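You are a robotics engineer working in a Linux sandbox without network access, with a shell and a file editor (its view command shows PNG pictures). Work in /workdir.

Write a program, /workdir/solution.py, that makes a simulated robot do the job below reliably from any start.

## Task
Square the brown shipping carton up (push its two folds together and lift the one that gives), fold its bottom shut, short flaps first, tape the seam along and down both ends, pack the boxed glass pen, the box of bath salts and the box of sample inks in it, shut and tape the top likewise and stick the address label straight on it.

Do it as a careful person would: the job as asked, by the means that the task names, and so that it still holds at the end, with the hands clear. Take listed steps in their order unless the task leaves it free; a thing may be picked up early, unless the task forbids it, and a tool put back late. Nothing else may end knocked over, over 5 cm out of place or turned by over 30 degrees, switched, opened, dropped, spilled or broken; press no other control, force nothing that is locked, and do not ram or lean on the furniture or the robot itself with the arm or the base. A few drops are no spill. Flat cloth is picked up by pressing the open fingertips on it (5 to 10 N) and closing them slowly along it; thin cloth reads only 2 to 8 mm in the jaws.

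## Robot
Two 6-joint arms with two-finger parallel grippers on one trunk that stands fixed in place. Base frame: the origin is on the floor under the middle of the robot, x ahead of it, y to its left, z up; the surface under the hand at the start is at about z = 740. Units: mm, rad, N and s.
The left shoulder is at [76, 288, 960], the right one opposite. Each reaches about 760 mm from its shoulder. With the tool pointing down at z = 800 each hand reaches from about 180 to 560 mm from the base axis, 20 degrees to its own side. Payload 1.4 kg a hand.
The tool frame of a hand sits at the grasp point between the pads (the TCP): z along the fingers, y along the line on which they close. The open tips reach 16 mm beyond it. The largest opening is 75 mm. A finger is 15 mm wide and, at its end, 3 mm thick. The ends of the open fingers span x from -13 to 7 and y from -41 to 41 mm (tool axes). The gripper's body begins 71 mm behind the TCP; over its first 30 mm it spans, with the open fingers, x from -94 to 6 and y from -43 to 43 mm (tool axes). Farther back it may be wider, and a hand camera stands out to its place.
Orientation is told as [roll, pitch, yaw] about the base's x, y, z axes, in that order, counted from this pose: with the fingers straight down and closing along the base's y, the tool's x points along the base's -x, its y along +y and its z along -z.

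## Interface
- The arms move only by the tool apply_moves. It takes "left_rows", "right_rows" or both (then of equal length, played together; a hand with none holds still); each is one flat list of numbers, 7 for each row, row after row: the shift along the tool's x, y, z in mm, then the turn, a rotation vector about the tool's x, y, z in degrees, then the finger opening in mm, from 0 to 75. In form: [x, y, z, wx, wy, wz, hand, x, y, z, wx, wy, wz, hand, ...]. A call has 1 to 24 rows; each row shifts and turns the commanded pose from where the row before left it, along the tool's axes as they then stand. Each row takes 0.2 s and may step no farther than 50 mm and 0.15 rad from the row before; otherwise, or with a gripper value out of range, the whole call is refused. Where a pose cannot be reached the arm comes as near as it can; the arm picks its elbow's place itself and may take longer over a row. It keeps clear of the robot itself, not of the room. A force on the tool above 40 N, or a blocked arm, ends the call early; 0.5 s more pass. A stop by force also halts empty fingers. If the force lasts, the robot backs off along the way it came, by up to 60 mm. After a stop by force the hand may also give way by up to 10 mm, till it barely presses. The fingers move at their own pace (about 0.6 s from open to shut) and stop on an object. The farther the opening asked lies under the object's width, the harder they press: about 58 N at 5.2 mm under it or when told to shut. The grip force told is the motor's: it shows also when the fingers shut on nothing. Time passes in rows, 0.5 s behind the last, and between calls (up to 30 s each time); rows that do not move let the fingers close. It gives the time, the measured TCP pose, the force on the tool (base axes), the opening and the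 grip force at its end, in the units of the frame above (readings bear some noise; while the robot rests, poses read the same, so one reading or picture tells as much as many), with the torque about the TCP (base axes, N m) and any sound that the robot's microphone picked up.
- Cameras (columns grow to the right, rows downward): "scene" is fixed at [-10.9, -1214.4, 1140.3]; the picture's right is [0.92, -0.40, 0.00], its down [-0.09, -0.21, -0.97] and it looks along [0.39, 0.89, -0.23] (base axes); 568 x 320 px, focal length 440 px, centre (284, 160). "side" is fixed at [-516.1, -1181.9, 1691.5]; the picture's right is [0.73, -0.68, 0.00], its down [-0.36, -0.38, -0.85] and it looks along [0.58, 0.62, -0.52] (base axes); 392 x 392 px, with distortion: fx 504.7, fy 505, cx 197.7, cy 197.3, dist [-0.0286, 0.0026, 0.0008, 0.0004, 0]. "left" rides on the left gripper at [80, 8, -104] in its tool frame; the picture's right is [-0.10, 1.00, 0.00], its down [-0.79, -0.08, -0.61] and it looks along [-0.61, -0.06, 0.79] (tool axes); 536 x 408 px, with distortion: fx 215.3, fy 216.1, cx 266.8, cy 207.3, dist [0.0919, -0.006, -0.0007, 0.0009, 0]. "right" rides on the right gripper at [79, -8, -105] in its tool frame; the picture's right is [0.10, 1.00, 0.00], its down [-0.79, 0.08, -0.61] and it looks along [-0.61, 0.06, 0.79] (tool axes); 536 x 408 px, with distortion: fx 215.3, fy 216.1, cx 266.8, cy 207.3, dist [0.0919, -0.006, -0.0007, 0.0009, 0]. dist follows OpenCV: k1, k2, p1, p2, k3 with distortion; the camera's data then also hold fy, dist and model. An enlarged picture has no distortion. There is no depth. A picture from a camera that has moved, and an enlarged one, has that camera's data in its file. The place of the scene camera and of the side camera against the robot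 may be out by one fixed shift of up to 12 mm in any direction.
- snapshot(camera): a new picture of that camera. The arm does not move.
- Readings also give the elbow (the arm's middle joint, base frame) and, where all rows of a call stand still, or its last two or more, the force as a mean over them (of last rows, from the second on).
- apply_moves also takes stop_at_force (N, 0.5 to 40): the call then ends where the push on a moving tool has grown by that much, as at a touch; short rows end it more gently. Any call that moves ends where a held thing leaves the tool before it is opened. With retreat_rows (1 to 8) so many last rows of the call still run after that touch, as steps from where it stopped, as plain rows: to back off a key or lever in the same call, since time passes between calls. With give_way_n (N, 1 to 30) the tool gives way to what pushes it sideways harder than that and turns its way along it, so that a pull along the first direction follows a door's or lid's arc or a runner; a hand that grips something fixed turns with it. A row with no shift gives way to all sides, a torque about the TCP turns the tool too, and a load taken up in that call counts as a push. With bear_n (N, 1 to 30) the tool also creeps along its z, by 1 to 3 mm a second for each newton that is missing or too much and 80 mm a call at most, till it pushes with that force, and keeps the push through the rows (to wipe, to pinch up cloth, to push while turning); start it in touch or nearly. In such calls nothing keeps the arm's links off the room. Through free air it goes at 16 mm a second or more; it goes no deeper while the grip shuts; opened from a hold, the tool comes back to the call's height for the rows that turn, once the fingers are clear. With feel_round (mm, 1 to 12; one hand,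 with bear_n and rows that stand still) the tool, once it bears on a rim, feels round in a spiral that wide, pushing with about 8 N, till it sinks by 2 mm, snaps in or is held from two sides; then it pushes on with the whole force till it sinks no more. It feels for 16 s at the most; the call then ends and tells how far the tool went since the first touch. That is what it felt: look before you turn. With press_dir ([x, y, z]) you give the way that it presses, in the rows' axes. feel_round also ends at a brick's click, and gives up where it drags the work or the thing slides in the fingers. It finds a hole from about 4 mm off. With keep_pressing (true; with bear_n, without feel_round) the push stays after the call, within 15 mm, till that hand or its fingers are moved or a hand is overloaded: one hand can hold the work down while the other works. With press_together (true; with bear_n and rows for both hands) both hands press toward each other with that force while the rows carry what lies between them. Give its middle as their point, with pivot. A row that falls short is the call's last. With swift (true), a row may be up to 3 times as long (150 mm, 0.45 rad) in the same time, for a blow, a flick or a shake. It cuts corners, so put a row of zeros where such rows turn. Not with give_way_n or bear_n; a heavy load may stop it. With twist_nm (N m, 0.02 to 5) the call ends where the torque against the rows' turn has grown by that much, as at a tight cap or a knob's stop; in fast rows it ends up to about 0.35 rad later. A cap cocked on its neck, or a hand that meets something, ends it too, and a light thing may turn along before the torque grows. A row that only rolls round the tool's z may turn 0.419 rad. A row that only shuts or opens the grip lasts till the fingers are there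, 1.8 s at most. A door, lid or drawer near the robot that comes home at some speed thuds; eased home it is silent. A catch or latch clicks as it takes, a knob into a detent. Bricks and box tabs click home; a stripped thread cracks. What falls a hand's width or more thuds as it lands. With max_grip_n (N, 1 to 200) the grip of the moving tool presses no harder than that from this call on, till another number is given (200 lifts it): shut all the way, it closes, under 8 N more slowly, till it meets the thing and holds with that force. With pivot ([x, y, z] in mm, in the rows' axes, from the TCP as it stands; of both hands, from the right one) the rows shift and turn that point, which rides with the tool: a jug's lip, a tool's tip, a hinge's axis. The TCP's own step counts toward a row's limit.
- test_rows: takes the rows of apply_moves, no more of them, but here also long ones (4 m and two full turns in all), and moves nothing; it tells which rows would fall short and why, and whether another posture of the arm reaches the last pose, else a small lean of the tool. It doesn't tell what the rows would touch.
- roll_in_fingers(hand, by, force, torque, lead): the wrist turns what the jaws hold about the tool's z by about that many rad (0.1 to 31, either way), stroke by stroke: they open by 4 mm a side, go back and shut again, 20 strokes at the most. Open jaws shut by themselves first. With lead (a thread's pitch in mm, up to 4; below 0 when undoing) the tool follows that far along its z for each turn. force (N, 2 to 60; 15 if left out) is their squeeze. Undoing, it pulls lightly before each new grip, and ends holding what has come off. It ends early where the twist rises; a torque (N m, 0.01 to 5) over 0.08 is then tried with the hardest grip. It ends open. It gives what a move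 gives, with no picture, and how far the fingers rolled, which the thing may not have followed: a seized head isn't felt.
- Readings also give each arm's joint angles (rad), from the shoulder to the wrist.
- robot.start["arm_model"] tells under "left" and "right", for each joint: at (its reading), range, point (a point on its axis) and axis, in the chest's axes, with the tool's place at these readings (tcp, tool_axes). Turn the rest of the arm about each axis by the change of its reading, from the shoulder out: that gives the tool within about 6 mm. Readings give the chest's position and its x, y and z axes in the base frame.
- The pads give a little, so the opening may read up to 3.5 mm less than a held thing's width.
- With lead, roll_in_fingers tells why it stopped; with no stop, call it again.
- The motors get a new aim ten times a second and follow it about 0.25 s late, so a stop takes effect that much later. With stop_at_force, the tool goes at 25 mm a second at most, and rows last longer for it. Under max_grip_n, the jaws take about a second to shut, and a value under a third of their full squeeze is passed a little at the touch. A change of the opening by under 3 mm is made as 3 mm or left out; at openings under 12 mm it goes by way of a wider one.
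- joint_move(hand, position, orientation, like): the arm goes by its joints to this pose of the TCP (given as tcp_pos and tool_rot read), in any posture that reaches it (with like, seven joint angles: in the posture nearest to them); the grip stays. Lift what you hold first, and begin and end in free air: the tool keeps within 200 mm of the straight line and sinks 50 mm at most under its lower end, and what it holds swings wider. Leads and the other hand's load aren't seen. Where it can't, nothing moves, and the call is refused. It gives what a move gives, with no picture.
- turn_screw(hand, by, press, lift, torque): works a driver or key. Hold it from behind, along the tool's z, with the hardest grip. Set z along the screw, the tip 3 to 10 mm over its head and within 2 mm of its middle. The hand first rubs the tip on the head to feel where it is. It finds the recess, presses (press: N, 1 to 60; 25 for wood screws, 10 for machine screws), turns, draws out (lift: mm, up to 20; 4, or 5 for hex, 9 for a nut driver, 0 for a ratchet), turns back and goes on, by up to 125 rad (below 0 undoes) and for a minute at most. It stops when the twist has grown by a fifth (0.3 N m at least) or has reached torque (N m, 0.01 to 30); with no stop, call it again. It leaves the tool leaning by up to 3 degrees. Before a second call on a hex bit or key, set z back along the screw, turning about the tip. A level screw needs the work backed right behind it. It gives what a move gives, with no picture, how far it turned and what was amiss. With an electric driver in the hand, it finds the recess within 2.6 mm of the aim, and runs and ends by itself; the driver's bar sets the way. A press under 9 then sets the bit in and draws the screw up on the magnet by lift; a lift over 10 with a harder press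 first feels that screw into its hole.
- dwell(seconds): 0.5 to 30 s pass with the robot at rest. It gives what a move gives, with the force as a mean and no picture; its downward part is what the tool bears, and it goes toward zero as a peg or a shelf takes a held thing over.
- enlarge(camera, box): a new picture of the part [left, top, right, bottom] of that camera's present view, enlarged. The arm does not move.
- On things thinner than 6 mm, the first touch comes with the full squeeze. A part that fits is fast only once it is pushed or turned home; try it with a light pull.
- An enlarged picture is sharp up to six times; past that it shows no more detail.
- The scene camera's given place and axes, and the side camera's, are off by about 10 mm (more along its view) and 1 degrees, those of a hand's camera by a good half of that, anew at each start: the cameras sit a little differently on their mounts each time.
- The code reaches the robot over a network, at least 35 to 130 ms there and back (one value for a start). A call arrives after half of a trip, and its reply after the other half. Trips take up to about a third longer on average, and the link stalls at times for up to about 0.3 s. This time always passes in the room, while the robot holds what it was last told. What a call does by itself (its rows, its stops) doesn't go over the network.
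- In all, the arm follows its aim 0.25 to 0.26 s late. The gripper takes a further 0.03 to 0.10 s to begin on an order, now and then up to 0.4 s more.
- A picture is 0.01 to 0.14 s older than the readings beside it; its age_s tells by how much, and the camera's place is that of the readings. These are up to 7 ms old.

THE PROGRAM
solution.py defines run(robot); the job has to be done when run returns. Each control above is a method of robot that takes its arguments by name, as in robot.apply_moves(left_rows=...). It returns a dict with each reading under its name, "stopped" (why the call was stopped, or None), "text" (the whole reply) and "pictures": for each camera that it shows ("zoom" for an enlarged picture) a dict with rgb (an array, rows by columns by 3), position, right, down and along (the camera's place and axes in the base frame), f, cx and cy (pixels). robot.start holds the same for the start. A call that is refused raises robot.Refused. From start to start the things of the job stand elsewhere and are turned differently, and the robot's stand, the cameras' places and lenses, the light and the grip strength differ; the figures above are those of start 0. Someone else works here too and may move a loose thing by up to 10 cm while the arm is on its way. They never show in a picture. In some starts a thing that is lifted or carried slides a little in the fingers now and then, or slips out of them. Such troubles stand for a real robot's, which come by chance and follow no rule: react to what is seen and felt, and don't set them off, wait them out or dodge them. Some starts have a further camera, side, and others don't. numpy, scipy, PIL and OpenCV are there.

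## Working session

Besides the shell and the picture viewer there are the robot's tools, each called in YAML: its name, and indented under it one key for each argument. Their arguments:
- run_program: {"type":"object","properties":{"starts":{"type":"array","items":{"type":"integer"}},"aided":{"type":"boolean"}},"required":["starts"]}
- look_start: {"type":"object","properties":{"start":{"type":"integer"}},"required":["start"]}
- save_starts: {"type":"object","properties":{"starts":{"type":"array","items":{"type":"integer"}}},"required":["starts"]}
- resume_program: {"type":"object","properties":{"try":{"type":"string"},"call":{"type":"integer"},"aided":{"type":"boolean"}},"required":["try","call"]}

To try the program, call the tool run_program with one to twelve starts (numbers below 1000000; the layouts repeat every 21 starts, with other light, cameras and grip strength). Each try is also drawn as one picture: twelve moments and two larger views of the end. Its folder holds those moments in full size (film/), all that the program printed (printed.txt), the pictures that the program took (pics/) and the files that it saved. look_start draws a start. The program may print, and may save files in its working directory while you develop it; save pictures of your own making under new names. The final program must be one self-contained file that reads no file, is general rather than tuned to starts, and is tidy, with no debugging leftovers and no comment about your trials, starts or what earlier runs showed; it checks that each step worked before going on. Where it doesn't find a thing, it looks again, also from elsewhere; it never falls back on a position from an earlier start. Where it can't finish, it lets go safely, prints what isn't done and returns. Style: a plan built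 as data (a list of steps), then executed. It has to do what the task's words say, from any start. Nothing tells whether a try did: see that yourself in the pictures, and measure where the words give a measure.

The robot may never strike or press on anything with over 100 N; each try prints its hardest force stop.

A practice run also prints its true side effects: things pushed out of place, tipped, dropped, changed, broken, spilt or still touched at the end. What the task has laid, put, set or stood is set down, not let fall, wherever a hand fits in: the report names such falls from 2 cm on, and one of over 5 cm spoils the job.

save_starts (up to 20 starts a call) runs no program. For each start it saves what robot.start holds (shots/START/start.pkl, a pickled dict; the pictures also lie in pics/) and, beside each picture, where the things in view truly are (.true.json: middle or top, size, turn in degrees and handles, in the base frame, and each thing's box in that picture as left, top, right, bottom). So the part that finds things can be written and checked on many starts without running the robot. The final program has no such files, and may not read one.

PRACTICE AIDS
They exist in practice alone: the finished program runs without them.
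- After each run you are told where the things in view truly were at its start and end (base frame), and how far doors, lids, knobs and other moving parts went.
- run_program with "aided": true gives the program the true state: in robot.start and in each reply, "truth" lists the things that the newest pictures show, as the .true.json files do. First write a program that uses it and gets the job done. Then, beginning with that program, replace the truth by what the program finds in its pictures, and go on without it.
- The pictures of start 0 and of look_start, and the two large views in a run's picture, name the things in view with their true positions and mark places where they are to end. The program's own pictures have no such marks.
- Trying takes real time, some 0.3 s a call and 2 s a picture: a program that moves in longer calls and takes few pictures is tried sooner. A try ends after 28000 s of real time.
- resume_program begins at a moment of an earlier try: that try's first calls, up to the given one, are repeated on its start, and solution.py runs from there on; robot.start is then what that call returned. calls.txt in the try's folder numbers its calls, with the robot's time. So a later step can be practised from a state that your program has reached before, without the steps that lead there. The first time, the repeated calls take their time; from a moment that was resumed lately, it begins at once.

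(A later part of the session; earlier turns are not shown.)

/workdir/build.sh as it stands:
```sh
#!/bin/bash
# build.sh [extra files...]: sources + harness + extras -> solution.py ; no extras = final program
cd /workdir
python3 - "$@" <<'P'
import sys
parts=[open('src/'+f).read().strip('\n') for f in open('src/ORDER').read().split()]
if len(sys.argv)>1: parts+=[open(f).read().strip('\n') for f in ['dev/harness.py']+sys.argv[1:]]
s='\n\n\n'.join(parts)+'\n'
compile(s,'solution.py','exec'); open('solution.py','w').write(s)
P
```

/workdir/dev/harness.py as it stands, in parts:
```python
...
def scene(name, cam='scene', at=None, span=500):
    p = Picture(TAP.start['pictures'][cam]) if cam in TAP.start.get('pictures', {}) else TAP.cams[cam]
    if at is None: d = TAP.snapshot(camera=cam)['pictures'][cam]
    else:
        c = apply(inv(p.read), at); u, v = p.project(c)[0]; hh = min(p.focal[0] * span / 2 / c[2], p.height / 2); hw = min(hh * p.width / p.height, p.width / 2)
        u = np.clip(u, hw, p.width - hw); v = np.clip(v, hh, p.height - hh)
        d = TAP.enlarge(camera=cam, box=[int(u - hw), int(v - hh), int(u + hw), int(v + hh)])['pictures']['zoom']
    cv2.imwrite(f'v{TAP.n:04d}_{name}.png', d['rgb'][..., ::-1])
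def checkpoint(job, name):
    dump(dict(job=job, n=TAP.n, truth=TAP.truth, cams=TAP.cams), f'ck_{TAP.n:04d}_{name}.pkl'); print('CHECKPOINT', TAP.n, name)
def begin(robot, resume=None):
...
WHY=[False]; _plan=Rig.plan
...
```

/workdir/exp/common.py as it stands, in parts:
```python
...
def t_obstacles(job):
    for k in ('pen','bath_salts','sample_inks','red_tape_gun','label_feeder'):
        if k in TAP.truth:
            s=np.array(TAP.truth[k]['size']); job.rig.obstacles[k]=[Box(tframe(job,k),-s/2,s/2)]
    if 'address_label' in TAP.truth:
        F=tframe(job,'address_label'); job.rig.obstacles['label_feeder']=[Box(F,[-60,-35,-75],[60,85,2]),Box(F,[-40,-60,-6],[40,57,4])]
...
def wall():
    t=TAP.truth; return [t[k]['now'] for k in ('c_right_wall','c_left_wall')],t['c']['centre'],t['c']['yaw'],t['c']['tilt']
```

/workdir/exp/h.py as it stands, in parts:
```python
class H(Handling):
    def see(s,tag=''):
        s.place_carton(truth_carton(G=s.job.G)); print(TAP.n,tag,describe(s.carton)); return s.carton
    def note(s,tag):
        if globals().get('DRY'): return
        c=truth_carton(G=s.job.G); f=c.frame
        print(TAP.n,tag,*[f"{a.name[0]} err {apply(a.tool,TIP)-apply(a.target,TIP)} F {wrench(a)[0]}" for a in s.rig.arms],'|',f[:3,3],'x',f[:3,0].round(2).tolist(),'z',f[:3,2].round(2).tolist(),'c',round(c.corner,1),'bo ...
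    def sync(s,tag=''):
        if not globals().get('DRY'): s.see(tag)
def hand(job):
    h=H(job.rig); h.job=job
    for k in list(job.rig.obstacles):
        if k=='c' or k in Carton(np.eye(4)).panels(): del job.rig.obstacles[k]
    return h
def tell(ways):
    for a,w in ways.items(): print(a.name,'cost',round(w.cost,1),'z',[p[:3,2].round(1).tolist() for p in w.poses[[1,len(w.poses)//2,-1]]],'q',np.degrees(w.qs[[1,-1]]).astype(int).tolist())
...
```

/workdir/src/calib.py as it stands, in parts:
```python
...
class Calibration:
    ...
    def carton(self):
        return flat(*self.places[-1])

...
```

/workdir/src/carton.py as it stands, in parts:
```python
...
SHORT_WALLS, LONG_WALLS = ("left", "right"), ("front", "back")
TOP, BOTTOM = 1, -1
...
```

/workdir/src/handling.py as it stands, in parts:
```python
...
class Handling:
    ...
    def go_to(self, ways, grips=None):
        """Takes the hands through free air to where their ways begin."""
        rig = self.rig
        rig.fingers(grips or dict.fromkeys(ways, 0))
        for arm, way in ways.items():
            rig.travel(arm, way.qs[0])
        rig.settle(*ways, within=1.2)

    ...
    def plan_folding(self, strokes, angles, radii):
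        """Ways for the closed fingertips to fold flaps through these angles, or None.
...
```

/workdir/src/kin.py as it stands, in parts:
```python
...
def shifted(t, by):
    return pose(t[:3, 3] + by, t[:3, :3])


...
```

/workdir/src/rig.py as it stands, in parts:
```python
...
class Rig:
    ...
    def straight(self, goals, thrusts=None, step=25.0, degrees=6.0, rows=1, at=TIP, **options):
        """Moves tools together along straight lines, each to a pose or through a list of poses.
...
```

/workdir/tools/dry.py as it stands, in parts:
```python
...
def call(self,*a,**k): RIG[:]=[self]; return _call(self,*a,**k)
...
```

```bash
cd /workdir && cat dev/harness.py src/cam.py src/fit.py src/calib.py; cat tools/dry.py tools/lib.py
```

```text
# ---- development harness (never part of the final program) ----
import pickle, os, sys, time, traceback, io
np.set_printoptions(suppress=True, linewidth=220, precision=1)
class _P(pickle.Pickler):
    def persistent_id(self, o):
        if isinstance(o, type) and globals().get(o.__name__) is o and o.__module__ == __name__: return ('cls', o.__name__)
        if isinstance(o, Tap): return ('tap', '')
    def reducer_override(self, o):
        c = type(o)
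        if globals().get(c.__name__) is c and c.__module__ == __name__ and not isinstance(o, BaseException):
            d = dict(o.__dict__)
            if c is Picture:
                d = {k: v for k, v in d.items() if k not in ('colour','tint','warmth')}; d['rgb'] = d['rgb'].astype(np.uint8)
            return object.__new__, (c,), d
        return NotImplemented
class _U(pickle.Unpickler):
    def persistent_load(self, p): return globals()[p[1]] if p[0] == 'cls' else globals().get('TAP')
def _fix(self, d):
    self.__dict__.update(d); self.rgb = self.rgb.astype(np.float32)
Picture.__setstate__ = _fix
def dump(o, f):
    with open(f, 'wb') as h: _P(h).dump(o)
def load(f):
    with open(f, 'rb') as h: return _U(h).load()
SHORT = lambda n: n.replace('brown shipping carton', 'c').replace(' flap', '').replace('box of ', '').replace('boxed glass ', '').replace(' ', '_')
class Tap:
    def __init__(s, robot):
        s.robot = robot; s.start = robot.start; s.Refused = robot.Refused; s.n = 0; s.truth = {}; s.log = []; s.see(robot.start); s.verbose = True
    def see(s, r):
        for t in r.get('truth') or []: s.truth[SHORT(t['name'])] = dict(t, n=s.n)
    def __getattr__(s, name):
        def f(**kw):
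            r = getattr(s.robot, name)(**kw); s.n += 1; s.see(r)
            extra = [l for l in r['text'].split('\n') if l and not l.startswith(('time', 'left_', 'right_', 'chest', 'left joints', 'right joints', 'taken', 'stops so far', 'stopped in')) and 'of its own' not in l]
            if extra or r['stopped']: print('  >>', s.n, r['stopped'] or '', [e[:200] for e in extra])
            s.log.append(dict(n=s.n, name=name, r={k: v for k, v in r.items() if k not in ('pictures', 'text')}))
            return r
        return f
def hinges():
    t = TAP.truth; g = lambda k: ('%4.0f' % t[k]['now'] + ('' if t[k]['n'] == TAP.n else '?')) if k in t else '   -'
    c = t.get('c', {})
    return 'walls' + g('c_right_wall') + g('c_back_wall') + g('c_left_wall') + ' bot(l,r,f,b)' + ''.join(g(f'c_{k}_bottom') for k in ('left', 'right', 'front', 'back')) + ' top' + ''.join(g(f'c_{k}_top') for k in ('left', 'right', 'front', 'back')) + f" c{c.get('centre')} yaw {c.get('yaw')} tilt {c.get('tilt')}" + ('' if c.get('n') == TAP.n else '?')
def show(*arms, tag=''):
    for a in arms:
        print(TAP.n, tag, a.name[0], 'tip', apply(a.tool, TIP), 'err', apply(a.tool, TIP) - apply(a.target, TIP), 'dq', np.degrees(a.q - a.goal), 'F', a.force, 'w', a.width)
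def scene(name, cam='scene', at=None, span=500):
    p = Picture(TAP.start['pictures'][cam]) if cam in TAP.start.get('pictures', {}) else TAP.cams[cam]
    if at is None: d = TAP.snapshot(camera=cam)['pictures'][cam]
    else:
        c = apply(inv(p.read), at); u, v = p.project(c)[0]; hh = min(p.focal[0] * span / 2 / c[2], p.height / 2); hw = min(hh * p.width / p.height, p.width / 2)
        u = np.clip(u, hw, p.width - hw); v = np.clip(v, hh, p.height - hh)
        d = TAP.enlarge(camera=cam, box=[int(u - hw), int(v - hh), int(u + hw), int(v + hh)])['pictures']['zoom']
    cv2.imwrite(f'v{TAP.n:04d}_{name}.png', d['rgb'][..., ::-1])
def checkpoint(job, name):
    dump(dict(job=job, n=TAP.n, truth=TAP.truth, cams=TAP.cams), f'ck_{TAP.n:04d}_{name}.pkl'); print('CHECKPOINT', TAP.n, name)
def begin(robot, resume=None):
    global TAP
    TAP = Tap(robot)
    if resume:
        import glob
        d = load(sorted(glob.glob('/workdir/runs/' + resume))[-1]); TAP.n = d['n']; TAP.truth = d['truth']; TAP.cams = d['cams']; TAP.see(robot.start)
        for a in d['job'].rig.arms:
            if not hasattr(a,'weight'): a.carry(a.held)
            if not hasattr(a,'thrust'): a.thrust=np.zeros(3)
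            a.calibrate(a.errors)
        return d['job']
    TAP.cams = {c: Picture(p) for c, p in robot.start['pictures'].items()}
def draw(im, pic, segs, col, scale=1):
    for a, b in segs:
        P = np.linspace(a, b, 10); P = P[P[:, 2] > 10]
        if len(P) > 1: cv2.polylines(im, [(((pic.project(P) + .5) * scale - .5) * 16).round().astype(np.int32)], False, col, 1, cv2.LINE_AA, 4)
def sheet(tiles, cols, out='/tmp/m.png'):
    h = max(t.shape[0] for t in tiles); w = max(t.shape[1] for t in tiles)
    M = np.zeros((h * ((len(tiles) + cols - 1) // cols), w * cols, 3), np.uint8)
    for k, t in enumerate(tiles): M[k // cols * h:k // cols * h + t.shape[0], k % cols * w:k % cols * w + t.shape[1]] = t
    cv2.imwrite(out, M[..., ::-1])
def truth_carton(t=None, G=np.eye(4)):
    t = t or TAP.truth; parts = {k: v for k, v in t.items() if k.startswith('c_') and 'now' in v}
    newest = max(v.get('n', 0) for v in parts.values()); fresh = {k: v for k, v in parts.items() if v.get('n', 0) == newest}
    ws = [(v.get('n', 0), v['now'] if 'back' not in k else 180 - v['now']) for k, v in parts.items() if k.endswith('wall')]
    c = Carton(np.eye(4), max(ws)[1] if ws else 2.0)
    for (w, e) in c.flaps:
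        k = f"c_{w}_{'top' if e > 0 else 'bottom'}"
        if k in parts: c.flaps[w, e] = parts[k]['now']
    P = c.panels(); A, B = [], []
    for k, v in fresh.items():
        _, w, kind = k.split('_')
        if kind == 'wall': A.append(P[w].frame[:3, 3]); B.append(v['centre'])
        else:
            e = 1 if kind == 'top' else -1
            A += [P[w, e].frame[:3, 3], c.flap(w, e)[:3, 3]]; B += [v['centre'], v['pivot']]
    A, B = np.array(A), np.array(B, float); r = Rotation.align_vectors(B - B.mean(0), A - A.mean(0))[0].as_matrix()
    c.frame = pose(B.mean(0) - r @ A.mean(0), r); c.misfit = np.abs(apply(c.frame, A) - B).max(); c.frame = G @ c.frame
    return c
def describe(c):
    f = c.frame
    return f"at {f[:3,3]} x {f[:3,0].round(2).tolist()} z {f[:3,2].round(2).tolist()} corner {c.corner:.1f} bot(f,r,b,l) {np.array([c.flaps[w,-1] for w in WALLS])} top {np.array([c.flaps[w,1] for w in WALLS])}"
WHY=[False]; _plan=Rig.plan
def _plan_why(self,arm,layers,costs=0.0,links=None,touched=None,others=None,room=5.0,**scene):
    w=_plan(self,arm,layers,costs,links,touched,others,room,**scene)
    if w is None and WHY[0]:
        layers=np.asarray(layers); cs=np.broadcast_to(costs,layers.shape[:2]); out=[]
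        for k,l in enumerate(layers):
            qs,sl=arm.chain.inverse(l); ok=(sl>0)&np.isfinite(cs[k])
            if not ok.any(): out.append(f'{k}:reach({np.degrees(sl[np.isfinite(cs[k])].max()):.0f})'); continue
            kw=dict(other=None if others is None else others[k],touched=touched[k] if touched else (),**scene); f=self.clearance(arm,qs[ok],**kw)
            if f.max()<room:
                q=qs[ok][f.argmax()]; names=[n for n in list(self.obstacles)+['table','arm'] if self.clearance(arm,q,**{**kw,'ignore':(*kw.get('ignore',()),n)})[0]>f.max()+1e-6]
                if self.clearance(arm,q,**{**kw,'touched':()})[0]>f.max()+1e-6: names.append('touched')
                out.append(f'{k}:{f.max():.0f}{names or "body"}')
        print('  no plan',arm.name,len(layers),'layers:',' '.join(out) or 'no chain')
    return w
Rig.plan=_plan_why
# ----------------------------------------------------------------------------------------------------------------------
# Pictures, and fitting models to them
# ----------------------------------------------------------------------------------------------------------------------

TINTS = {"card": ([0.22, 0.30], [0.09, 0.12]), "table": ([0, 0], [0.07, 0.09])}


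class Picture:
    """One picture with its lens. Points are given in the camera's frame: x right, y down, z ahead."""

    def __init__(self, data):
        self.rgb = np.asarray(data["rgb"], np.float32)
        self.height, self.width = self.rgb.shape[:2]
        self.focal = np.array([data["f"], data.get("fy", data["f"])])
        self.centre = np.array([data["cx"], data["cy"]]) - 0.5
        self.dist = np.array(data.get("dist", np.zeros(5)), float)
        self.read = pose(data["position"], axes(data["along"], data["right"]))
        self.frame = self.read

    def project(self, points):
        points = np.atleast_2d(points)
        xy = points[:, :2] / np.maximum(points[:, 2:], 1.0)
        xy *= np.minimum(1, 2.2 / np.maximum(np.linalg.norm(xy, axis=1, keepdims=True), 1e-9))
        x, y = xy.T
        k1, k2, p1, p2, k3 = self.dist
        r2 = x * x + y * y
        radial = 1 + r2 * (k1 + r2 * (k2 + r2 * k3))
        bent = np.column_stack([x * radial + 2 * p1 * x * y + p2 * (r2 + 2 * x * x),
                                y * radial + p1 * (r2 + 2 * y * y) + 2 * p2 * x * y])
        return bent * self.focal + self.centre

    def rays(self, pixels):
        matrix = np.array([[self.focal[0], 0, self.centre[0]], [0, self.focal[1], self.centre[1]], [0, 0, 1]])
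        stop = (cv2.TERM_CRITERIA_COUNT, 20, 0)
        xy = cv2.undistortPointsIter(np.asarray(pixels, float).reshape(-1, 1, 2), matrix, self.dist, None, None, stop)
        return np.column_stack([xy.reshape(-1, 2), np.ones(len(xy))])

    def inside(self, pixels, border=2):
        return ((pixels >= border) & (pixels <= [self.width - 1 - border, self.height - 1 - border])).all(axis=-1)

    def pixels(self, points):
        """Where points of the base frame appear."""
        points = np.asarray(points, float)
        return self.project(apply(inv(self.frame), points.reshape(-1, 3))).reshape(points.shape[:-1] + (2,))

    def on_plane(self, pixels, height):
        """The points of a level plane that these pixels show."""
        rays = self.rays(pixels) @ self.frame[:3, :3].T
        return self.frame[:3, 3] + rays * ((height - self.frame[2, 3]) / np.minimum(rays[:, 2], -1e-3))[:, None]

    def covered(self, points, pixels):
        """Which points of the camera's frame are hidden by the hand or by the other arm."""
        u, v = np.clip(pixels.round().astype(int), 0, [self.width - 1, self.height - 1]).T
        balls = apply(inv(self.frame), self.blockers[:, :3])
        rays = points / np.linalg.norm(points, axis=1, keepdims=True)
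        depth = np.clip(rays @ balls.T, 0, np.linalg.norm(points, axis=1, keepdims=True))
        aside = (balls ** 2).sum(axis=1) - 2 * depth * (rays @ balls.T) + depth ** 2
        return self.own[v, u] | (aside < (self.blockers[:, 3] + 3) ** 2).any(axis=1)

    def shows(self, points):
        """Which points of the base frame are in view."""
        seen = apply(inv(self.frame), np.reshape(points, (-1, 3)))
        pixels = self.project(seen)
        return (self.inside(pixels) & (seen[:, 2] > 15) & ~self.covered(seen, pixels)).reshape(np.shape(points)[:-1])

    def find_grey(self):
        """The colour of the bare table, or None where too little of it is in view."""
        v, u = np.mgrid[2:self.height:5, 2:self.width:5].reshape(2, -1)
        x, y, _ = self.on_plane(np.column_stack([u, v]), TABLE).T
        colours = np.log(cv2.blur(self.rgb, (5, 5))[v, u] + 4)
        tints = -np.diff(colours, axis=1)
        bare = (x > 250) & (x < 750) & (np.abs(y + 150) < 650) & ~self.own[v, u] & (colours.mean(axis=1) > 4.2)
        bare &= (np.abs(tints[:, 0] - 0.02) < 0.13) & (np.abs(tints[:, 1] - 0.08) < 0.17)
        return np.exp(np.median(colours[bare], axis=0)) if bare.sum() > 400 else None

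    @cached_property
    def colour(self):
        """The picture in units of the table's colour."""
        return ((self.rgb + 4) / self.grey).astype(np.float32)

    @cached_property
    def tint(self):
        """The logarithms of red over green and of green over blue."""
        return -np.diff(np.log(cv2.GaussianBlur(self.colour, (0, 0), 0.8)), axis=2)

    @cached_property
    def warmth(self):
        return self.colour[..., 0] - self.colour[..., 2]

    def like(self, material):
        """How much each pixel has this material's tint, from 0 to 1."""
        centre, spread = TINTS[material]
        return np.exp(-0.5 * ((((self.tint - centre) / spread) ** 2).sum(axis=2)) ** 2).astype(np.float32)


def sample(image, pixels):
    return map_coordinates(image, [pixels[..., 1], pixels[..., 0]], order=1, mode="nearest")
def solve(residuals, x, sigma, centre=None, scale=1.0, rounds=6):
    """Robust least squares with a Gaussian prior. Gives the solution and its covariance."""
    x, sigma = np.array(x, float), np.asarray(sigma, float)
    centre = np.zeros(len(x)) if centre is None else np.asarray(centre, float)
    steps = np.diag(np.minimum(sigma, 1.0) * 1e-3)
    for _ in range(rounds):
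        r = residuals(x)
        jac = np.column_stack([(residuals(x + s) - r) / s.max() for s in steps])
        step = np.zeros(len(x))
        for _ in range(5):
            weight = 1 / (1 + ((r + jac @ step) / scale) ** 2) / scale ** 2 / 4
            normal = jac.T @ (jac * weight[:, None]) + np.diag(sigma ** -2.0)
            step = -np.linalg.solve(normal, jac.T @ (weight * r) + (x - centre) / sigma ** 2)
        x += step
        if np.abs(step).max() < 0.02:
            break
    return x, np.linalg.inv(normal)


def along(segments, spacing):
    """Evenly spread places on line segments, as segment numbers and fractions."""
    counts = np.maximum(2, np.linalg.norm(segments[:, 1] - segments[:, 0], axis=1) / spacing).astype(int)
    return np.repeat(np.arange(len(segments)), counts), np.concatenate([(np.arange(n) + 0.5) / n for n in counts])


class Edges:
    """Where the edges of a model are found in a picture.

    Segments are given in the camera's frame. With sign 1 the feature is higher on the right of a segment
    as the picture shows it, with -1 on its left, with 0 on either side."""

    def __init__(self, picture, feature, segments, search, least, sign=1, spacing=5.0, hidden=None):
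        self.picture = picture
        index, part = along(segments, spacing)
        a, b = segments[index, 0], segments[index, 1]
        points = a + part[:, None] * (b - a)
        pixels = picture.project(points)
        tangent = picture.project(points + 0.01 * (b - a)) - pixels
        tangent /= np.linalg.norm(tangent, axis=1, keepdims=True) + 1e-9
        normal = tangent[:, ::-1] * [-1, 1]
        seen = picture.inside(pixels, 4) & (points[:, 2] > 15)
        if hasattr(picture, "own"):
            seen &= ~picture.covered(points, pixels)
        if hidden is not None:
            seen &= ~hidden(points, index)
        offsets = np.arange(-search - 1.5, search + 1.6, 0.5)
        line = pixels[:, None] + offsets[None, :, None] * normal[:, None]
        profile = sum(sample(feature, line + k * tangent[:, None]) for k in (-1.2, 0, 1.2)) / 3
        slope = gaussian_filter1d(profile, 1.4, axis=1, order=1) * 2
        sign = np.broadcast_to(sign, len(segments))[index, None]
        slope = np.where(sign == 0, np.abs(slope), slope * sign)
        slope[~picture.inside(line)] = 0
        peak = (slope[:, 3:-3] >= slope[:, 2:-4]) & (slope[:, 3:-3] >= slope[:, 4:-2])
        score = np.minimum(slope[:, 3:-3], 4 * least) + 0.05 * slope[:, 3:-3]
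        j = np.argmax(peak * score * (1 - 0.4 * np.abs(offsets[3:-3]) / search), axis=1) + 3
        k = np.arange(len(j))
        before, here, after = slope[k, j - 1], slope[k, j], slope[k, j + 1]
        shift = offsets[j] + 0.25 * np.clip((before - after) / np.minimum(before - 2 * here + after, -1e-6), -1, 1)
        found = seen & (here > least) & peak[k, j - 3]
        self.expected = np.bincount(index[seen], minlength=len(segments))
        self.index, self.part, self.normal = index[found], part[found], normal[found]
        self.pixels = (pixels + shift[:, None] * normal)[found]

    def residuals(self, segments):
        a, b = segments[self.index, 0], segments[self.index, 1]
        pixels = self.picture.project(a + self.part[:, None] * (b - a)) if len(a) else self.pixels
        return ((pixels - self.pixels) * self.normal).sum(axis=1)

    def support(self, segments, within=1.0):
        """For each segment, how many of its places lie on an edge."""
        return np.bincount(self.index[np.abs(self.residuals(segments)) < within], minlength=len(self.expected))


def chain_of(points):
    points = np.asarray(points, float)
    return np.stack([points[:-1], points[1:]], axis=1)
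# ----------------------------------------------------------------------------------------------------------------------
# Finding the flat carton, and calibrating the arms on it
# ----------------------------------------------------------------------------------------------------------------------


def flat_outline():
    """The upper face's edges of the flat carton, clockwise from above, about the middle of its lower long wall."""
    def edge(*corners):
        return [[x, y, min(12.5, 7 + (x + 115) * 5.5 / 150)] for x, y in corners]
    half = [edge((-111.6, 52), (-111.6, 128)), edge((-111.6, 128), (32, 128)), edge((38, 131.4), (261.8, 131.4)),
            edge((261.8, 131.4), (261.8, 55.5)), edge((32, 128), (32, 55.5)), edge((38, 55.5), (38, 131.4))]
    return np.vstack([half, np.array(half)[:, ::-1] * [1, -1, 1]])


FLAT_OUTLINE = flat_outline()
FLAT_MIDDLE = np.array([75.0, 0, 10])


def spot_flat_carton(picture, near=None):
    """Searches a picture for the flat carton. Gives its frame and how well it fits, from 0 to 1."""
    cell = 5.0
    xs, ys = np.meshgrid(np.arange(0, 900, cell), np.arange(-800, 450, cell))
    points = np.stack([xs, ys, np.full_like(xs, TABLE + 10)], axis=-1)
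    card = sample(picture.like("card"), picture.pixels(points))
    votes = ((2 * card - 1) * picture.shows(points)).astype(np.float32)
    u, v = np.meshgrid(*[np.arange(-56, 57) * cell] * 2)
    best = (-1, None)
    for yaw in np.arange(-130, -49, 2.0):
        local = np.abs(np.stack([u, v], axis=-1) @ rot(Z, yaw)[:2, :2]) - [187, 130]
        outside = local.max(axis=-1)
        kernel = np.where(outside < 0, 1 + 2.0 * (outside > -25), -3.0 * (outside < 25)).astype(np.float32)
        score = cv2.filter2D(votes, -1, kernel / np.abs(kernel).sum(), borderType=cv2.BORDER_CONSTANT)
        allowed = (xs > 230) & (xs < 720) if near is None else np.hypot(xs - near[0], ys - near[1]) < 130
        k = np.argmax(np.where(allowed, score, -1))
        if score.flat[k] > best[0]:
            best = (score.flat[k], flat(xs.flat[k], ys.flat[k], yaw) @ pose(-FLAT_MIDDLE * [1, 1, 0]))
    return best[1], best[0]


def outline_edges(picture, view, search):
    return Edges(picture, picture.warmth, apply(view, FLAT_OUTLINE), search, 0.04, spacing=6)


def fit_flat_carton(picture, frame):
    """Lays the flat carton's outline on a picture. Gives its edges and its pose for the camera, or None."""
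    start, x = inv(picture.frame) @ frame, np.zeros(6)
    middle = pose(FLAT_MIDDLE)
    for search, scale in ((16, 3), (10, 2), (6, 1), (3, 0.5), (2, 0.4)):
        outline = lambda x: apply(start @ middle @ twist(x) @ inv(middle), FLAT_OUTLINE)
        edges = outline_edges(picture, start @ middle @ twist(x) @ inv(middle), search)
        if search > 8:
            keep = edges.index % 6 < 4
            edges.index, edges.part, edges.normal, edges.pixels = (a[keep] for a in (edges.index, edges.part, edges.normal, edges.pixels))
        if len(edges.index) < 40:
            return None
        x, _ = solve(lambda x: edges.residuals(outline(x)), x, [20, 20, 12, 3, 3, 4], scale=scale)
    support = edges.support(outline(x))
    if support.sum() < 0.7 * edges.expected.sum() or (support >= 5).sum() < 7:
        return None
    return edges, start @ middle @ twist(x) @ inv(middle)


class Calibration:
    """Finds the errors of both arms, and where the flat carton lies, from pictures of it."""

    def __init__(self, rig):
        self.rig, self.views, self.places = rig, [], []

    def camera(self, arm, bent, errors):
        return arm.base(errors) @ arm.motors.forward(bent + np.radians(errors[:6])) @ arm.mount @ twist(errors[11:])

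    def add(self, picture):
        """Takes a picture in, if it shows the carton well enough."""
        fit = fit_flat_carton(picture, self.carton) if self.places else None
        if fit is None:
            frame, score = spot_flat_carton(picture)
            fit = fit_flat_carton(picture, frame) if score > 0.35 else None
        if fit is None:
            return False
        seen = picture.frame @ fit[1]
        known = sum(view[0].arm is picture.arm for view in self.views) >= 2
        if not self.places or np.linalg.norm(apply(seen, FLAT_MIDDLE) - apply(self.carton, FLAT_MIDDLE)) > (14 if known else 40):
            self.places.append([seen[0, 3], seen[1, 3], heading(seen[:, 0])])
        self.views.append((picture, fit[0], len(self.places) - 1))
        self.update()
        return True

    @property
    def carton(self):
        return flat(*self.places[-1])

    def update(self):
        n, arms = len(ERROR_SPREAD), self.rig.arms

        def residuals(arm, x):
            result = [np.zeros(0)]
            for picture, edges, place in self.views:
                if picture.arm is arm:
                    view = inv(self.camera(arm, picture.bent, x[:n])) @ flat(*x[n + 3 * place:n + 3 * place + 3])
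                    result.append(edges.residuals(apply(view, FLAT_OUTLINE))[::2])
            return np.concatenate(result)

        cache = {}

        def both(x):
            parts = []
            for k, arm in enumerate(arms):
                own = np.r_[x[k * n:(k + 1) * n], x[2 * n:]]
                key = (k, own.tobytes())
                if key not in cache:
                    cache[key] = residuals(arm, own)
                parts.append(cache[key])
            return np.concatenate(parts)

        x = np.concatenate([arm.errors for arm in arms] + self.places)
        sigma = np.r_[ERROR_SPREAD, ERROR_SPREAD, [100.0] * (3 * len(self.places))]
        centre = np.r_[np.zeros(2 * n), x[2 * n:]]
        for scale in (5, 1.5):
            x, covariance = solve(both, x, sigma, centre, scale, rounds=2)
        self.misfit = np.median(np.abs(both(x)))
        self.places = list(x[2 * n:].reshape(-1, 3))
        for k, arm in enumerate(arms):
            arm.calibrate(x[k * n:(k + 1) * n])
        for picture, _, _ in self.views:
            picture.frame = self.camera(picture.arm, picture.bent, picture.arm.errors)

    def next_view(self, arm):
        """The free posture from which another picture of the carton tells most about this arm."""
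        def slopes(bent):
            here = self.camera(arm, bent, arm.errors)
            moves = [inv(here) @ self.camera(arm, bent, arm.errors + 0.01 * step) for step in np.diag(ERROR_SPREAD)]
            return np.array([np.r_[m[:3, 3], np.degrees(logm(m[:3, :3])) / 0.25] for m in moves]).T * 100

        known = np.eye(len(ERROR_SPREAD))
        for picture, _, _ in self.views:
            if picture.arm is arm:
                known += slopes(picture.bent).T @ slopes(picture.bent)
        random, middle = self.rig.random, apply(self.carton, FLAT_MIDDLE)
        eyes = random.uniform([180, middle[1] - 230, 940], [600, middle[1] + 280, 1130], (500, 3))
        goals = [aimed(arm, eye, middle + random.normal(0, 20, 3), random.uniform(-110, 110), 14) for eye in eyes]
        qs, slack = arm.chain.inverse(goals)
        qs = qs[slack > 0]
        qs = qs[self.rig.clearance(arm, qs) > 40]
        best = (-1, None)
        for q in qs[:60]:
            corners = apply(inv(arm.chain.forward(q) @ arm.camera) @ self.carton, FLAT_OUTLINE.reshape(-1, 3))
            pixels = arm.lens.project(corners)
            if (arm.lens.inside(pixels) & (pixels[:, 1] < 290)).mean() > 0.8:
                jac = slopes(q - np.radians(arm.errors[:6]))
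                best = max(best, (np.linalg.slogdet(known + jac.T @ jac)[1], q), key=lambda b: b[0])
        return best[1]


def aimed(arm, eye, at, roll=0.0, above=20.0):
    """The tool's pose that puts its camera at the eye, with a point so many degrees above the picture's middle."""
    sight = unit(np.asarray(at, float) - eye)
    ahead = unit((np.asarray(at, float) - arm.chain.points[0]) * [1, 1, 0]) + 0.6 * Z
    return pose(eye, axes(sight, np.cross(ahead, sight)) @ rot(Z, roll) @ rot(X, -above)) @ inv(arm.camera)
"""dry run of solution.py on an ideal robot: python3 tools/dry.py START [truth-checkpoint glob]"""
import sys,pickle,os,glob,time
import numpy as np
os.makedirs('/tmp/dry',exist_ok=True); os.chdir('/tmp/dry')
exec(compile(open('/workdir/solution.py').read(),'solution.py','exec'))
class Dry:
    class Refused(Exception): pass
    def __init__(s,n): s.start=pickle.load(open(f'/workdir/shots/{n}/start.pkl','rb')); s.start.pop('truth',None); s.t=0
    def reply(s):
        r=dict(stopped=None,text='',time=s.t)
        for a in RIG[0].arms:
            m=a.goal-np.radians(a.errors[:6]); m=m-a.sag(m); T=a.motors.forward(m); j=np.zeros(7); j[JOINTS]=m
            r.update({a.name+'_tcp_pos':T[:3,3],a.name+'_tool_rot':Rotation.from_matrix(T[:3,:3]@DOWN.T).as_euler('xyz'),a.name+'_joint angles':j,a.name+'_contact_force':np.zeros(3),a.name+'_torque':np.zeros(3),a.name+'_grip_width':a.grip})
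        return r
    def apply_moves(s,**k): s.t+=.5+.2*len(k.get('left_rows') or k.get('right_rows'))/7; return s.reply()
    def joint_move(s,**k): return s.reply()
    def dwell(s,**k): return s.reply()
    def snapshot(s,camera): return dict(stopped=None,text='',pictures={camera:s.start['pictures'].get(camera,s.start['pictures']['scene'])})
    def enlarge(s,camera,box): return dict(stopped=None,text='',pictures={'zoom':s.start['pictures'].get(camera,s.start['pictures']['scene'])})
RIG=[]; _call=Rig.call
def call(self,*a,**k): RIG[:]=[self]; return _call(self,*a,**k)
Rig.call=call; DRY=True; t0=time.time(); d=Dry(int(sys.argv[1])); run(d); print('dry ok: robot s',round(d.t),'cpu s',round(time.time()-t0))
import pickle,sys,glob,json,os
for _f in open('/workdir/src/ORDER').read().split(): exec(compile(open('/workdir/src/'+_f).read(),_f,'exec'))
exec(open('/workdir/dev/harness.py').read())
class FakeRobot:
    class Refused(Exception): pass
    def __init__(s,n): s.start=pickle.load(open(f'/workdir/shots/{n}/start.pkl','rb'))
def truth_of(n):
    return {SHORT(t['name']):t for f in glob.glob(f'/workdir/shots/{n}/pics/*.true.json') for t in json.load(open(f))['things']}
def carton_of(t):
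    if 'c' in t: return flat(*t['c']['centre'][:2],t['c']['yaw'])
    w=t.get('c_back_wall') or t['c_right_wall']; yaw=heading(-np.array(w['axis']))-90
    T=flat(*w['pivot'][:2],yaw); return T@pose([-265 if 'c_back_wall' in t else -115,0,0])
exec(open('/workdir/exp/common.py').read())
```

```bash
cd /workdir
cat > exp/e16.py <<'E'
def side_of(c,arm,walls): return max(walls,key=lambda w: arm.side*c.wall(w)[1,3])
def run(robot):
    WHY[0]=True
    job=begin(robot,'029*/ck_0160*'); rig=job.rig; L,R=rig.arms; h=hand(job); t_obstacles(job); dry=globals().get('DRY')
    c=h.see()
    for w in SHORT_WALLS: h.carton.flaps[w,BOTTOM]=90
    A=np.array([0,15,30,45,60,75,90,75,60,45,32]); r=np.interp(A,[0,90],[58,50])
    best=[]
    for lw,rw in (LONG_WALLS,LONG_WALLS[::-1]):
        for place in (0,40,-40):
            p=h.plan_folding({L:((lw,BOTTOM),place),R:((rw,BOTTOM),-place)},A,r)
            if p: print(lw,place); tell(p[0]); best.append(p)
    ways,push,end=min(best,key=lambda p:sum(w.cost for w in p[0].values()))
    for a,w in ways.items(): print([(push[a][k]@w.poses[k+1][:3,:3]).round(1).tolist() for k in (0,2,4,6)])
    h.see(); h.go_to(ways); F=4.2*np.minimum(A,52)/r; F[7:]*=[.7,.4,.1,0]
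    for k in range(len(A)):
        rig.straight({a:w.poses[k+1] for a,w in ways.items()},{a:push[a][k]*F[k] for a in ways},rows=3); h.note(A[k])
        if k==6: rig.call('dwell',seconds=15); h.note('held'); scene('long',at=c.frame[:3,3]+50*Z)
    rig.straight({a:w.poses[-1] for a,w in ways.items()}); h.sync('free'); checkpoint(job,'long')
E
./build.sh exp/common.py exp/h.py exp/e16.py && python3 tools/dry.py 4
```

```text
160  at [ 418.6 -174.4  871.4] x [0.09, -1.0, -0.0] z [-0.0, 0.0, -1.0] corner 92.4 bot(f,r,b,l) [-1.5 77.1 -1.5 79.5] top [-0.   0.   0.   0.8]
  no plan right 13 layers: 0:reach(-30) 1:reach(-31) 2:0['touched']
  no plan right 13 layers: 0:reach(-30) 1:reach(-31)
  no plan right 13 layers: 0:reach(-30) 1:reach(-30) 2:4['touched']
  no plan right 13 layers: 0:reach(-30) 1:reach(-30)
  no plan right 13 layers: 0:reach(-30) 1:reach(-31) 2:-5['arm']
  no plan right 13 layers: 0:reach(-30) 1:reach(-31) 2:2['touched']
back 0
left cost 49.5 z [[-0.1, -1.0, -0.2], [0.3, -0.6, -0.7], [0.1, -0.9, -0.4]] q [[29, 72, 29, 21, 25, 81], [34, 52, 50, 22, 44, 18]]
right cost 4.1 z [[0.8, 0.2, -0.6], [0.8, 0.2, -0.6], [0.8, 0.2, -0.6]] q [[23, -34, 139, 22, 99, 30], [22, -29, 138, 19, 98, 29]]
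  no plan left 13 layers: 0:1['touched'] 1:2['touched'] 2:2['touched']
back -40
left cost 35.2 z [[-0.1, -1.0, -0.2], [0.2, -0.8, -0.6], [-0.1, -1.0, -0.2]] q [[26, 64, 41, 22, 22, 54], [28, 53, 55, 16, 24, 13]]
right cost 3.8 z [[0.8, 0.2, -0.6], [0.8, 0.2, -0.6], [0.8, 0.2, -0.6]] q [[39, -27, 134, 22, 111, 17], [36, -22, 133, 19, 109, 15]]
[[1.0, -0.1, 0.2], [0.9, 0.1, 0.3], [0.9, 0.2, 0.4], [0.6, 0.6, 0.6]]
[[-0.6, -0.1, 0.8], [-0.1, -0.1, 1.0], [0.4, -0.1, 0.9], [0.8, 0.0, 0.6]]
160  at [ 418.6 -174.4  871.4] x [0.09, -1.0, -0.0] z [-0.0, 0.0, -1.0] corner 92.4 bot(f,r,b,l) [-1.5 77.1 -1.5 79.5] top [-0.   0.   0.   0.8]
CHECKPOINT 177 long
dry ok: robot s 23 cpu s 6
```

resume_program:
  try: "029_start4"
  call: 160
  aided: true

```text
start 4: the program ran to its end; ended at 413 s after 21 calls; force stops 0; side effects: po carton back bottom is still touched; po carton front bottom is still touched; picture: runs/030_start4/film.png
truly, at the start (base frame, mm): brown shipping carton middle [353.0, -154.0, 742.0], turned -77.0 degrees; boxed glass pen middle [313.0, 116.0, 756.0], turned 73.0 degrees; brown shipping carton inside top [305.0, -165.0, 818.0], turned -77.0 degrees; box of bath salts middle [478.0, 219.0, 760.0], turned -14.0 degrees; box of sample inks middle [436.0, 91.0, 762.0], turned -161.0 degrees; address label middle [581.0, 65.0, 815.0], turned -85.0 degrees; brown shipping carton left wall middle [344.0, -115.0, 748.0], turned to 2.0 degrees (shut 90.0, open 0.0); brown shipping carton front bottom flap middle [262.0, -175.0, 742.0], turned to 0.0 degrees (shut 90.0, open 0.0); brown shipping carton back wall middle [386.0, -301.0, 751.0], turned to 178.0 degrees (shut 90.0, open 0.0); brown shipping carton left bottom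 flap middle [257.0, -135.0, 748.0], turned to 0.0 degrees (shut 90.0, open 0.0); brown shipping carton back bottom flap middle [295.0, -321.0, 751.0], turned to 0.0 degrees (shut 90.0, open 0.0); brown shipping carton front top flap middle [445.0, -134.0, 742.0], turned to 0.0 degrees (shut 90.0, open 0.0); brown shipping carton left top flap middle [432.0, -95.0, 748.0], turned to 0.0 degrees (shut 90.0, open 0.0); brown shipping carton right wall middle [395.0, -340.0, 744.0], turned to 2.0 degrees (shut 90.0, open 0.0); brown shipping carton back top flap middle [478.0, -280.0, 751.0], turned to 0.0 degrees (shut 90.0, open 0.0); brown shipping carton right bottom flap middle [307.0, -359.0, 744.0], turned to -0.0 degrees (shut 90.0, open 0.0)
truly, at the end (base frame, mm): brown shipping carton middle [365.0, -203.0, 871.0], turned -79.0 degrees; boxed glass pen middle [295.0, 322.0, 756.0], turned 79.0 degrees; brown shipping carton inside top [437.0, -189.0, 926.0], turned -79.0 degrees; box of bath salts middle [502.0, 368.0, 760.0], turned -1.0 degrees; box of sample inks middle [412.0, 321.0, 762.0], turned -151.0 degrees; address label middle [581.0, 65.0, 815.0], turned -85.0 degrees; brown shipping carton front bottom flap middle [361.0, -204.0, 965.0], turned to 4.3 degrees (shut 90.0, open 0.0); brown shipping carton back bottom flap middle [498.0, -178.0, 974.0], turned to 17.0 degrees (shut 90.0, open 0.0); brown shipping carton left bottom flap middle [420.0, -112.0, 935.0], turned to 79.5 degrees (shut 90.0, open 0.0); brown shipping carton back wall middle [515.0, -174.0, 882.0], turned to 90.5 degrees (shut 90.0, open 0.0); brown shipping carton left wall middle [417.0, -74.0, 877.0], turned to 89.5 degrees (shut 90.0, open 0.0); brown shipping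 carton right bottom flap middle [452.0, -267.0, 934.0], turned to 81.9 degrees (shut 90.0, open 0.0); brown shipping carton back top flap middle [519.0, -173.0, 789.0], turned to 4.3 degrees (shut 90.0, open 0.0); brown shipping carton front top flap middle [368.0, -203.0, 778.0], turned to -6.3 degrees (shut 90.0, open 0.0); brown shipping carton left top flap middle [424.0, -73.0, 787.0], turned to 0.8 degrees (shut 90.0, open 0.0); brown shipping carton right wall middle [463.0, -303.0, 877.0], turned to 89.5 degrees (shut 90.0, open 0.0)
truly, parts that move: brown shipping carton left wall turns from 90 (shut) to 0 (open) degrees: 2 at the start, 2 to 95.5 on the way, 89.5 at the end; brown shipping carton front bottom flap turns from 90 (shut) to 0 (open) degrees: 0 at the start, -3 to 8.8 on the way, 4.3 at the end; brown shipping carton back wall turns from 90 (shut) to 0 (open) degrees: 178 at the start, 84.5 to 178 on the way, 90.5 at the end; brown shipping carton left bottom flap turns from 90 (shut) to 0 (open) degrees: 0 at the start, 0 to 131.8 on the way, 79.5 at the end; brown shipping carton back bottom flap turns from 90 (shut) to 0 (open) degrees: 0 at the start, -2.4 to 29.7 on the way, 17 at the end; brown shipping carton front top flap turns from 90 (shut) to 0 (open) degrees: 0 at the start, -18.4 to 0.3 on the way, -6.3 at the end; brown shipping carton left top flap turns from 90 (shut) to 0 (open) degrees: 0 at the start, 0 to 0.8 on the way, 0.8 at the end; brown shipping carton right wall turns from 90 (shut) to 0 (open) degrees: 2 at the start, 2 to 95.5 on the way, 89.5 at the end
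] x [0.09, -1.0, -0.0] z [-0.0, 0.0, -1.0] c 92.1 bot [ 0 77  0 80] top [0 0 1 1]
169 15 l err [12.7  5.6 -8.8] F [-2.9 -1.6 -0.4] r err [-10.1  -2.4 -14.5] F [ 3.6  0.5 -0.1] | [ 421.3 -173.5  871.4] x [0.13, -0.99, -0.0] z [0.0, 0.0, -1.0] c 91.3 bot [ 6 77  6 79] top [0 0 1 1]
170 30 l err [24.   7.  -3.8] F [-5.8 -1.4 -1.9] r err [-19.   -5.6 -21.6] F [ 7.1  1.2 -1.9] | [ 427.  -172.1  871.4] x [0.17, -0.99, -0.0] z [-0.0, 0.0, -1.0] c 89.7 bot [ 9 77 11 79] top [0 0 1 1]
171 45 l err [32.1 12.9  4.8] F [-6.1 -3.7 -4.7] r err [-30.4 -14.9 -37.8] F [ 7.3  1.7 -0.8] | [ 434.1 -173.8  871.4] x [0.27, -0.96, -0.0] z [0.0, 0.0, -1.0] c 90.2 bot [ 3 77 14 79] top [0 0 1 1]
172 60 l err [45.4 24.7  6.9] F [-5.1 -7.9 -8.4] r err [-34.2 -19.5 -34.1] F [10.4  3.1 -6.3] | [ 440.  -175.3  871.4] x [0.35, -0.94, -0.0] z [-0.0, 0.0, -1.0] c 90.2 bot [ 4 78 14 80] top [-2  0  2  1]
173 75 l err [59.3 28.  20.2] F [-4.6 -9.3 -9.8] r err [-32.2 -17.9 -23.8] F [ 14.1   4.2 -12.9] | [ 446.5 -173.   871.1] x [0.35, -0.94, -0.0] z [0.0, 0.0, -1.0] c 90.2 bot [ 2 78 15 80] top [-7  0  7  1]
174 90 l err [72.  29.3 34.4] F [ -4.3  -9.6 -10.8] r err [-24.9 -17.8 -16.8] F [ 13.4   4.5 -14.5] | [ 455.5 -171.2  869.9] x [0.35, -0.94, 0.0] z [0.0, 0.0, -1.0] c 90.2 bot [ 2 78 15 80] top [-14   0  12   1]
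175 held l err [59.6 25.8 24.4] F [-4.4 -7.5 -8.7] r err [-19.3 -15.9 -14.9] F [ 10.5   3.9 -12. ] | [ 460.8 -169.5  868.6] x [0.34, -0.94, -0.0] z [0.0, 0.0, -1.0] c 90.2 bot [ 2 84 30 85] top [-18   0  17   1]
177 75 l err [51.6 23.6 13.6] F [-6.5 -4.4 -4.7] r err [-23.9 -18.2 -25.3] F [ 6.7  3.  -4.6] | [ 455.3 -171.1  870.7] x [0.35, -0.94, -0.0] z [0.01, 0.0, -1.0] c 90.2 bot [ 2 84 28 84] top [-12   0   8   1]
178 60 l err [42.3 21.2  3.1] F [-5.7 -3.9 -2.3] r err [-25.2 -19.5 -33.9] F [3.3 2.2 1.8] | [ 448.9 -173.9  871.3] x [0.35, -0.94, 0.0] z [0.0, -0.0, -1.0] c 90.0 bot [ 2 83 25 84] top [-7  0  4  1]
179 45 l err [33.8 10.6  5.4] F [-5.2 -0.9 -0.3] r err [-26.2 -14.5 -32.7] F [4.9 1.8 1.2] | [ 440.7 -176.4  879.1] x [0.3, -0.95, -0.07] z [-0.02, 0.07, -1.0] c 89.9 bot [ 2 83 23 83] top [-7  0  4  1]
180 32 l err [26.4  6.  -2.1] F [-4.8  0.4 -0.3] r err [-15.1  -6.6 -18.1] F [ 4.1  1.2 -0.2] | [ 444.1 -179.4  876.1] x [0.21, -0.98, 0.0] z [0.06, 0.01, -1.0] c 89.7 bot [ 4 82 20 82] top [-6  0  4  1]
181 free at [ 442.6 -180.   876.9] x [0.21, -0.98, -0.0] z [0.07, 0.02, -1.0] corner 89.5 bot(f,r,b,l) [ 4.3 81.9 17.1 79.5] top [-6.3  0.   4.3  0.8]
CHECKPOINT 181 long
```

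```bash
cd /workdir
cat > exp/e17.py <<'E'
def side_of(c,arm,walls): return max(walls,key=lambda w: arm.side*c.wall(w)[1,3])
def run(robot):
    WHY[0]=True
    job=begin(robot,'029*/ck_0160*'); rig=job.rig; L,R=rig.arms; h=hand(job); t_obstacles(job); dry=globals().get('DRY')
    for top,wait in ((135,1),(135,60),(146,10)):
        c=h.see()
        A=np.array([78,90,105,120,top,120,105,92,80]); r=np.interp(A,[0,90,130],[62,56,50])
        ways,push,end=h.plan_folding({a:((side_of(c,a,SHORT_WALLS),BOTTOM),0) for a in rig.arms},A,r)
        h.go_to(ways); F=np.array([0,.5,1.3,2.2,3.2,2,1.2,.5,0])
        def go(a,b): rig.straight({k:w.poses[a+1:b+1] for k,w in ways.items()},{k:push[k][a:b]*F[a:b,None] for k in ways},rows=2)
        go(0,5); h.note(top)
        for t in range(0,wait,30): rig.call('dwell',seconds=min(30,wait-t))
        h.note('held'); go(5,9)
        rig.straight({a:shifted(w.poses[-1],15*Z) for a,w in ways.items()}); h.sync('free'); rig.call('dwell',seconds=10); h.sync('later')
    checkpoint(job,'short')
E
./build.sh exp/common.py exp/h.py exp/e17.py && python3 tools/dry.py 4
```

```text
160  at [ 418.6 -174.4  871.4] x [0.09, -1.0, -0.0] z [-0.0, 0.0, -1.0] corner 92.4 bot(f,r,b,l) [-1.5 77.1 -1.5 79.5] top [-0.   0.   0.   0.8]
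168  at [ 418.6 -174.4  871.4] x [0.09, -1.0, -0.0] z [-0.0, 0.0, -1.0] corner 92.4 bot(f,r,b,l) [-1.5 77.1 -1.5 79.5] top [-0.   0.   0.   0.8]
177  at [ 418.6 -174.4  871.4] x [0.09, -1.0, -0.0] z [-0.0, 0.0, -1.0] corner 92.4 bot(f,r,b,l) [-1.5 77.1 -1.5 79.5] top [-0.   0.   0.   0.8]
CHECKPOINT 185 short
dry ok: robot s 28 cpu s 4
```

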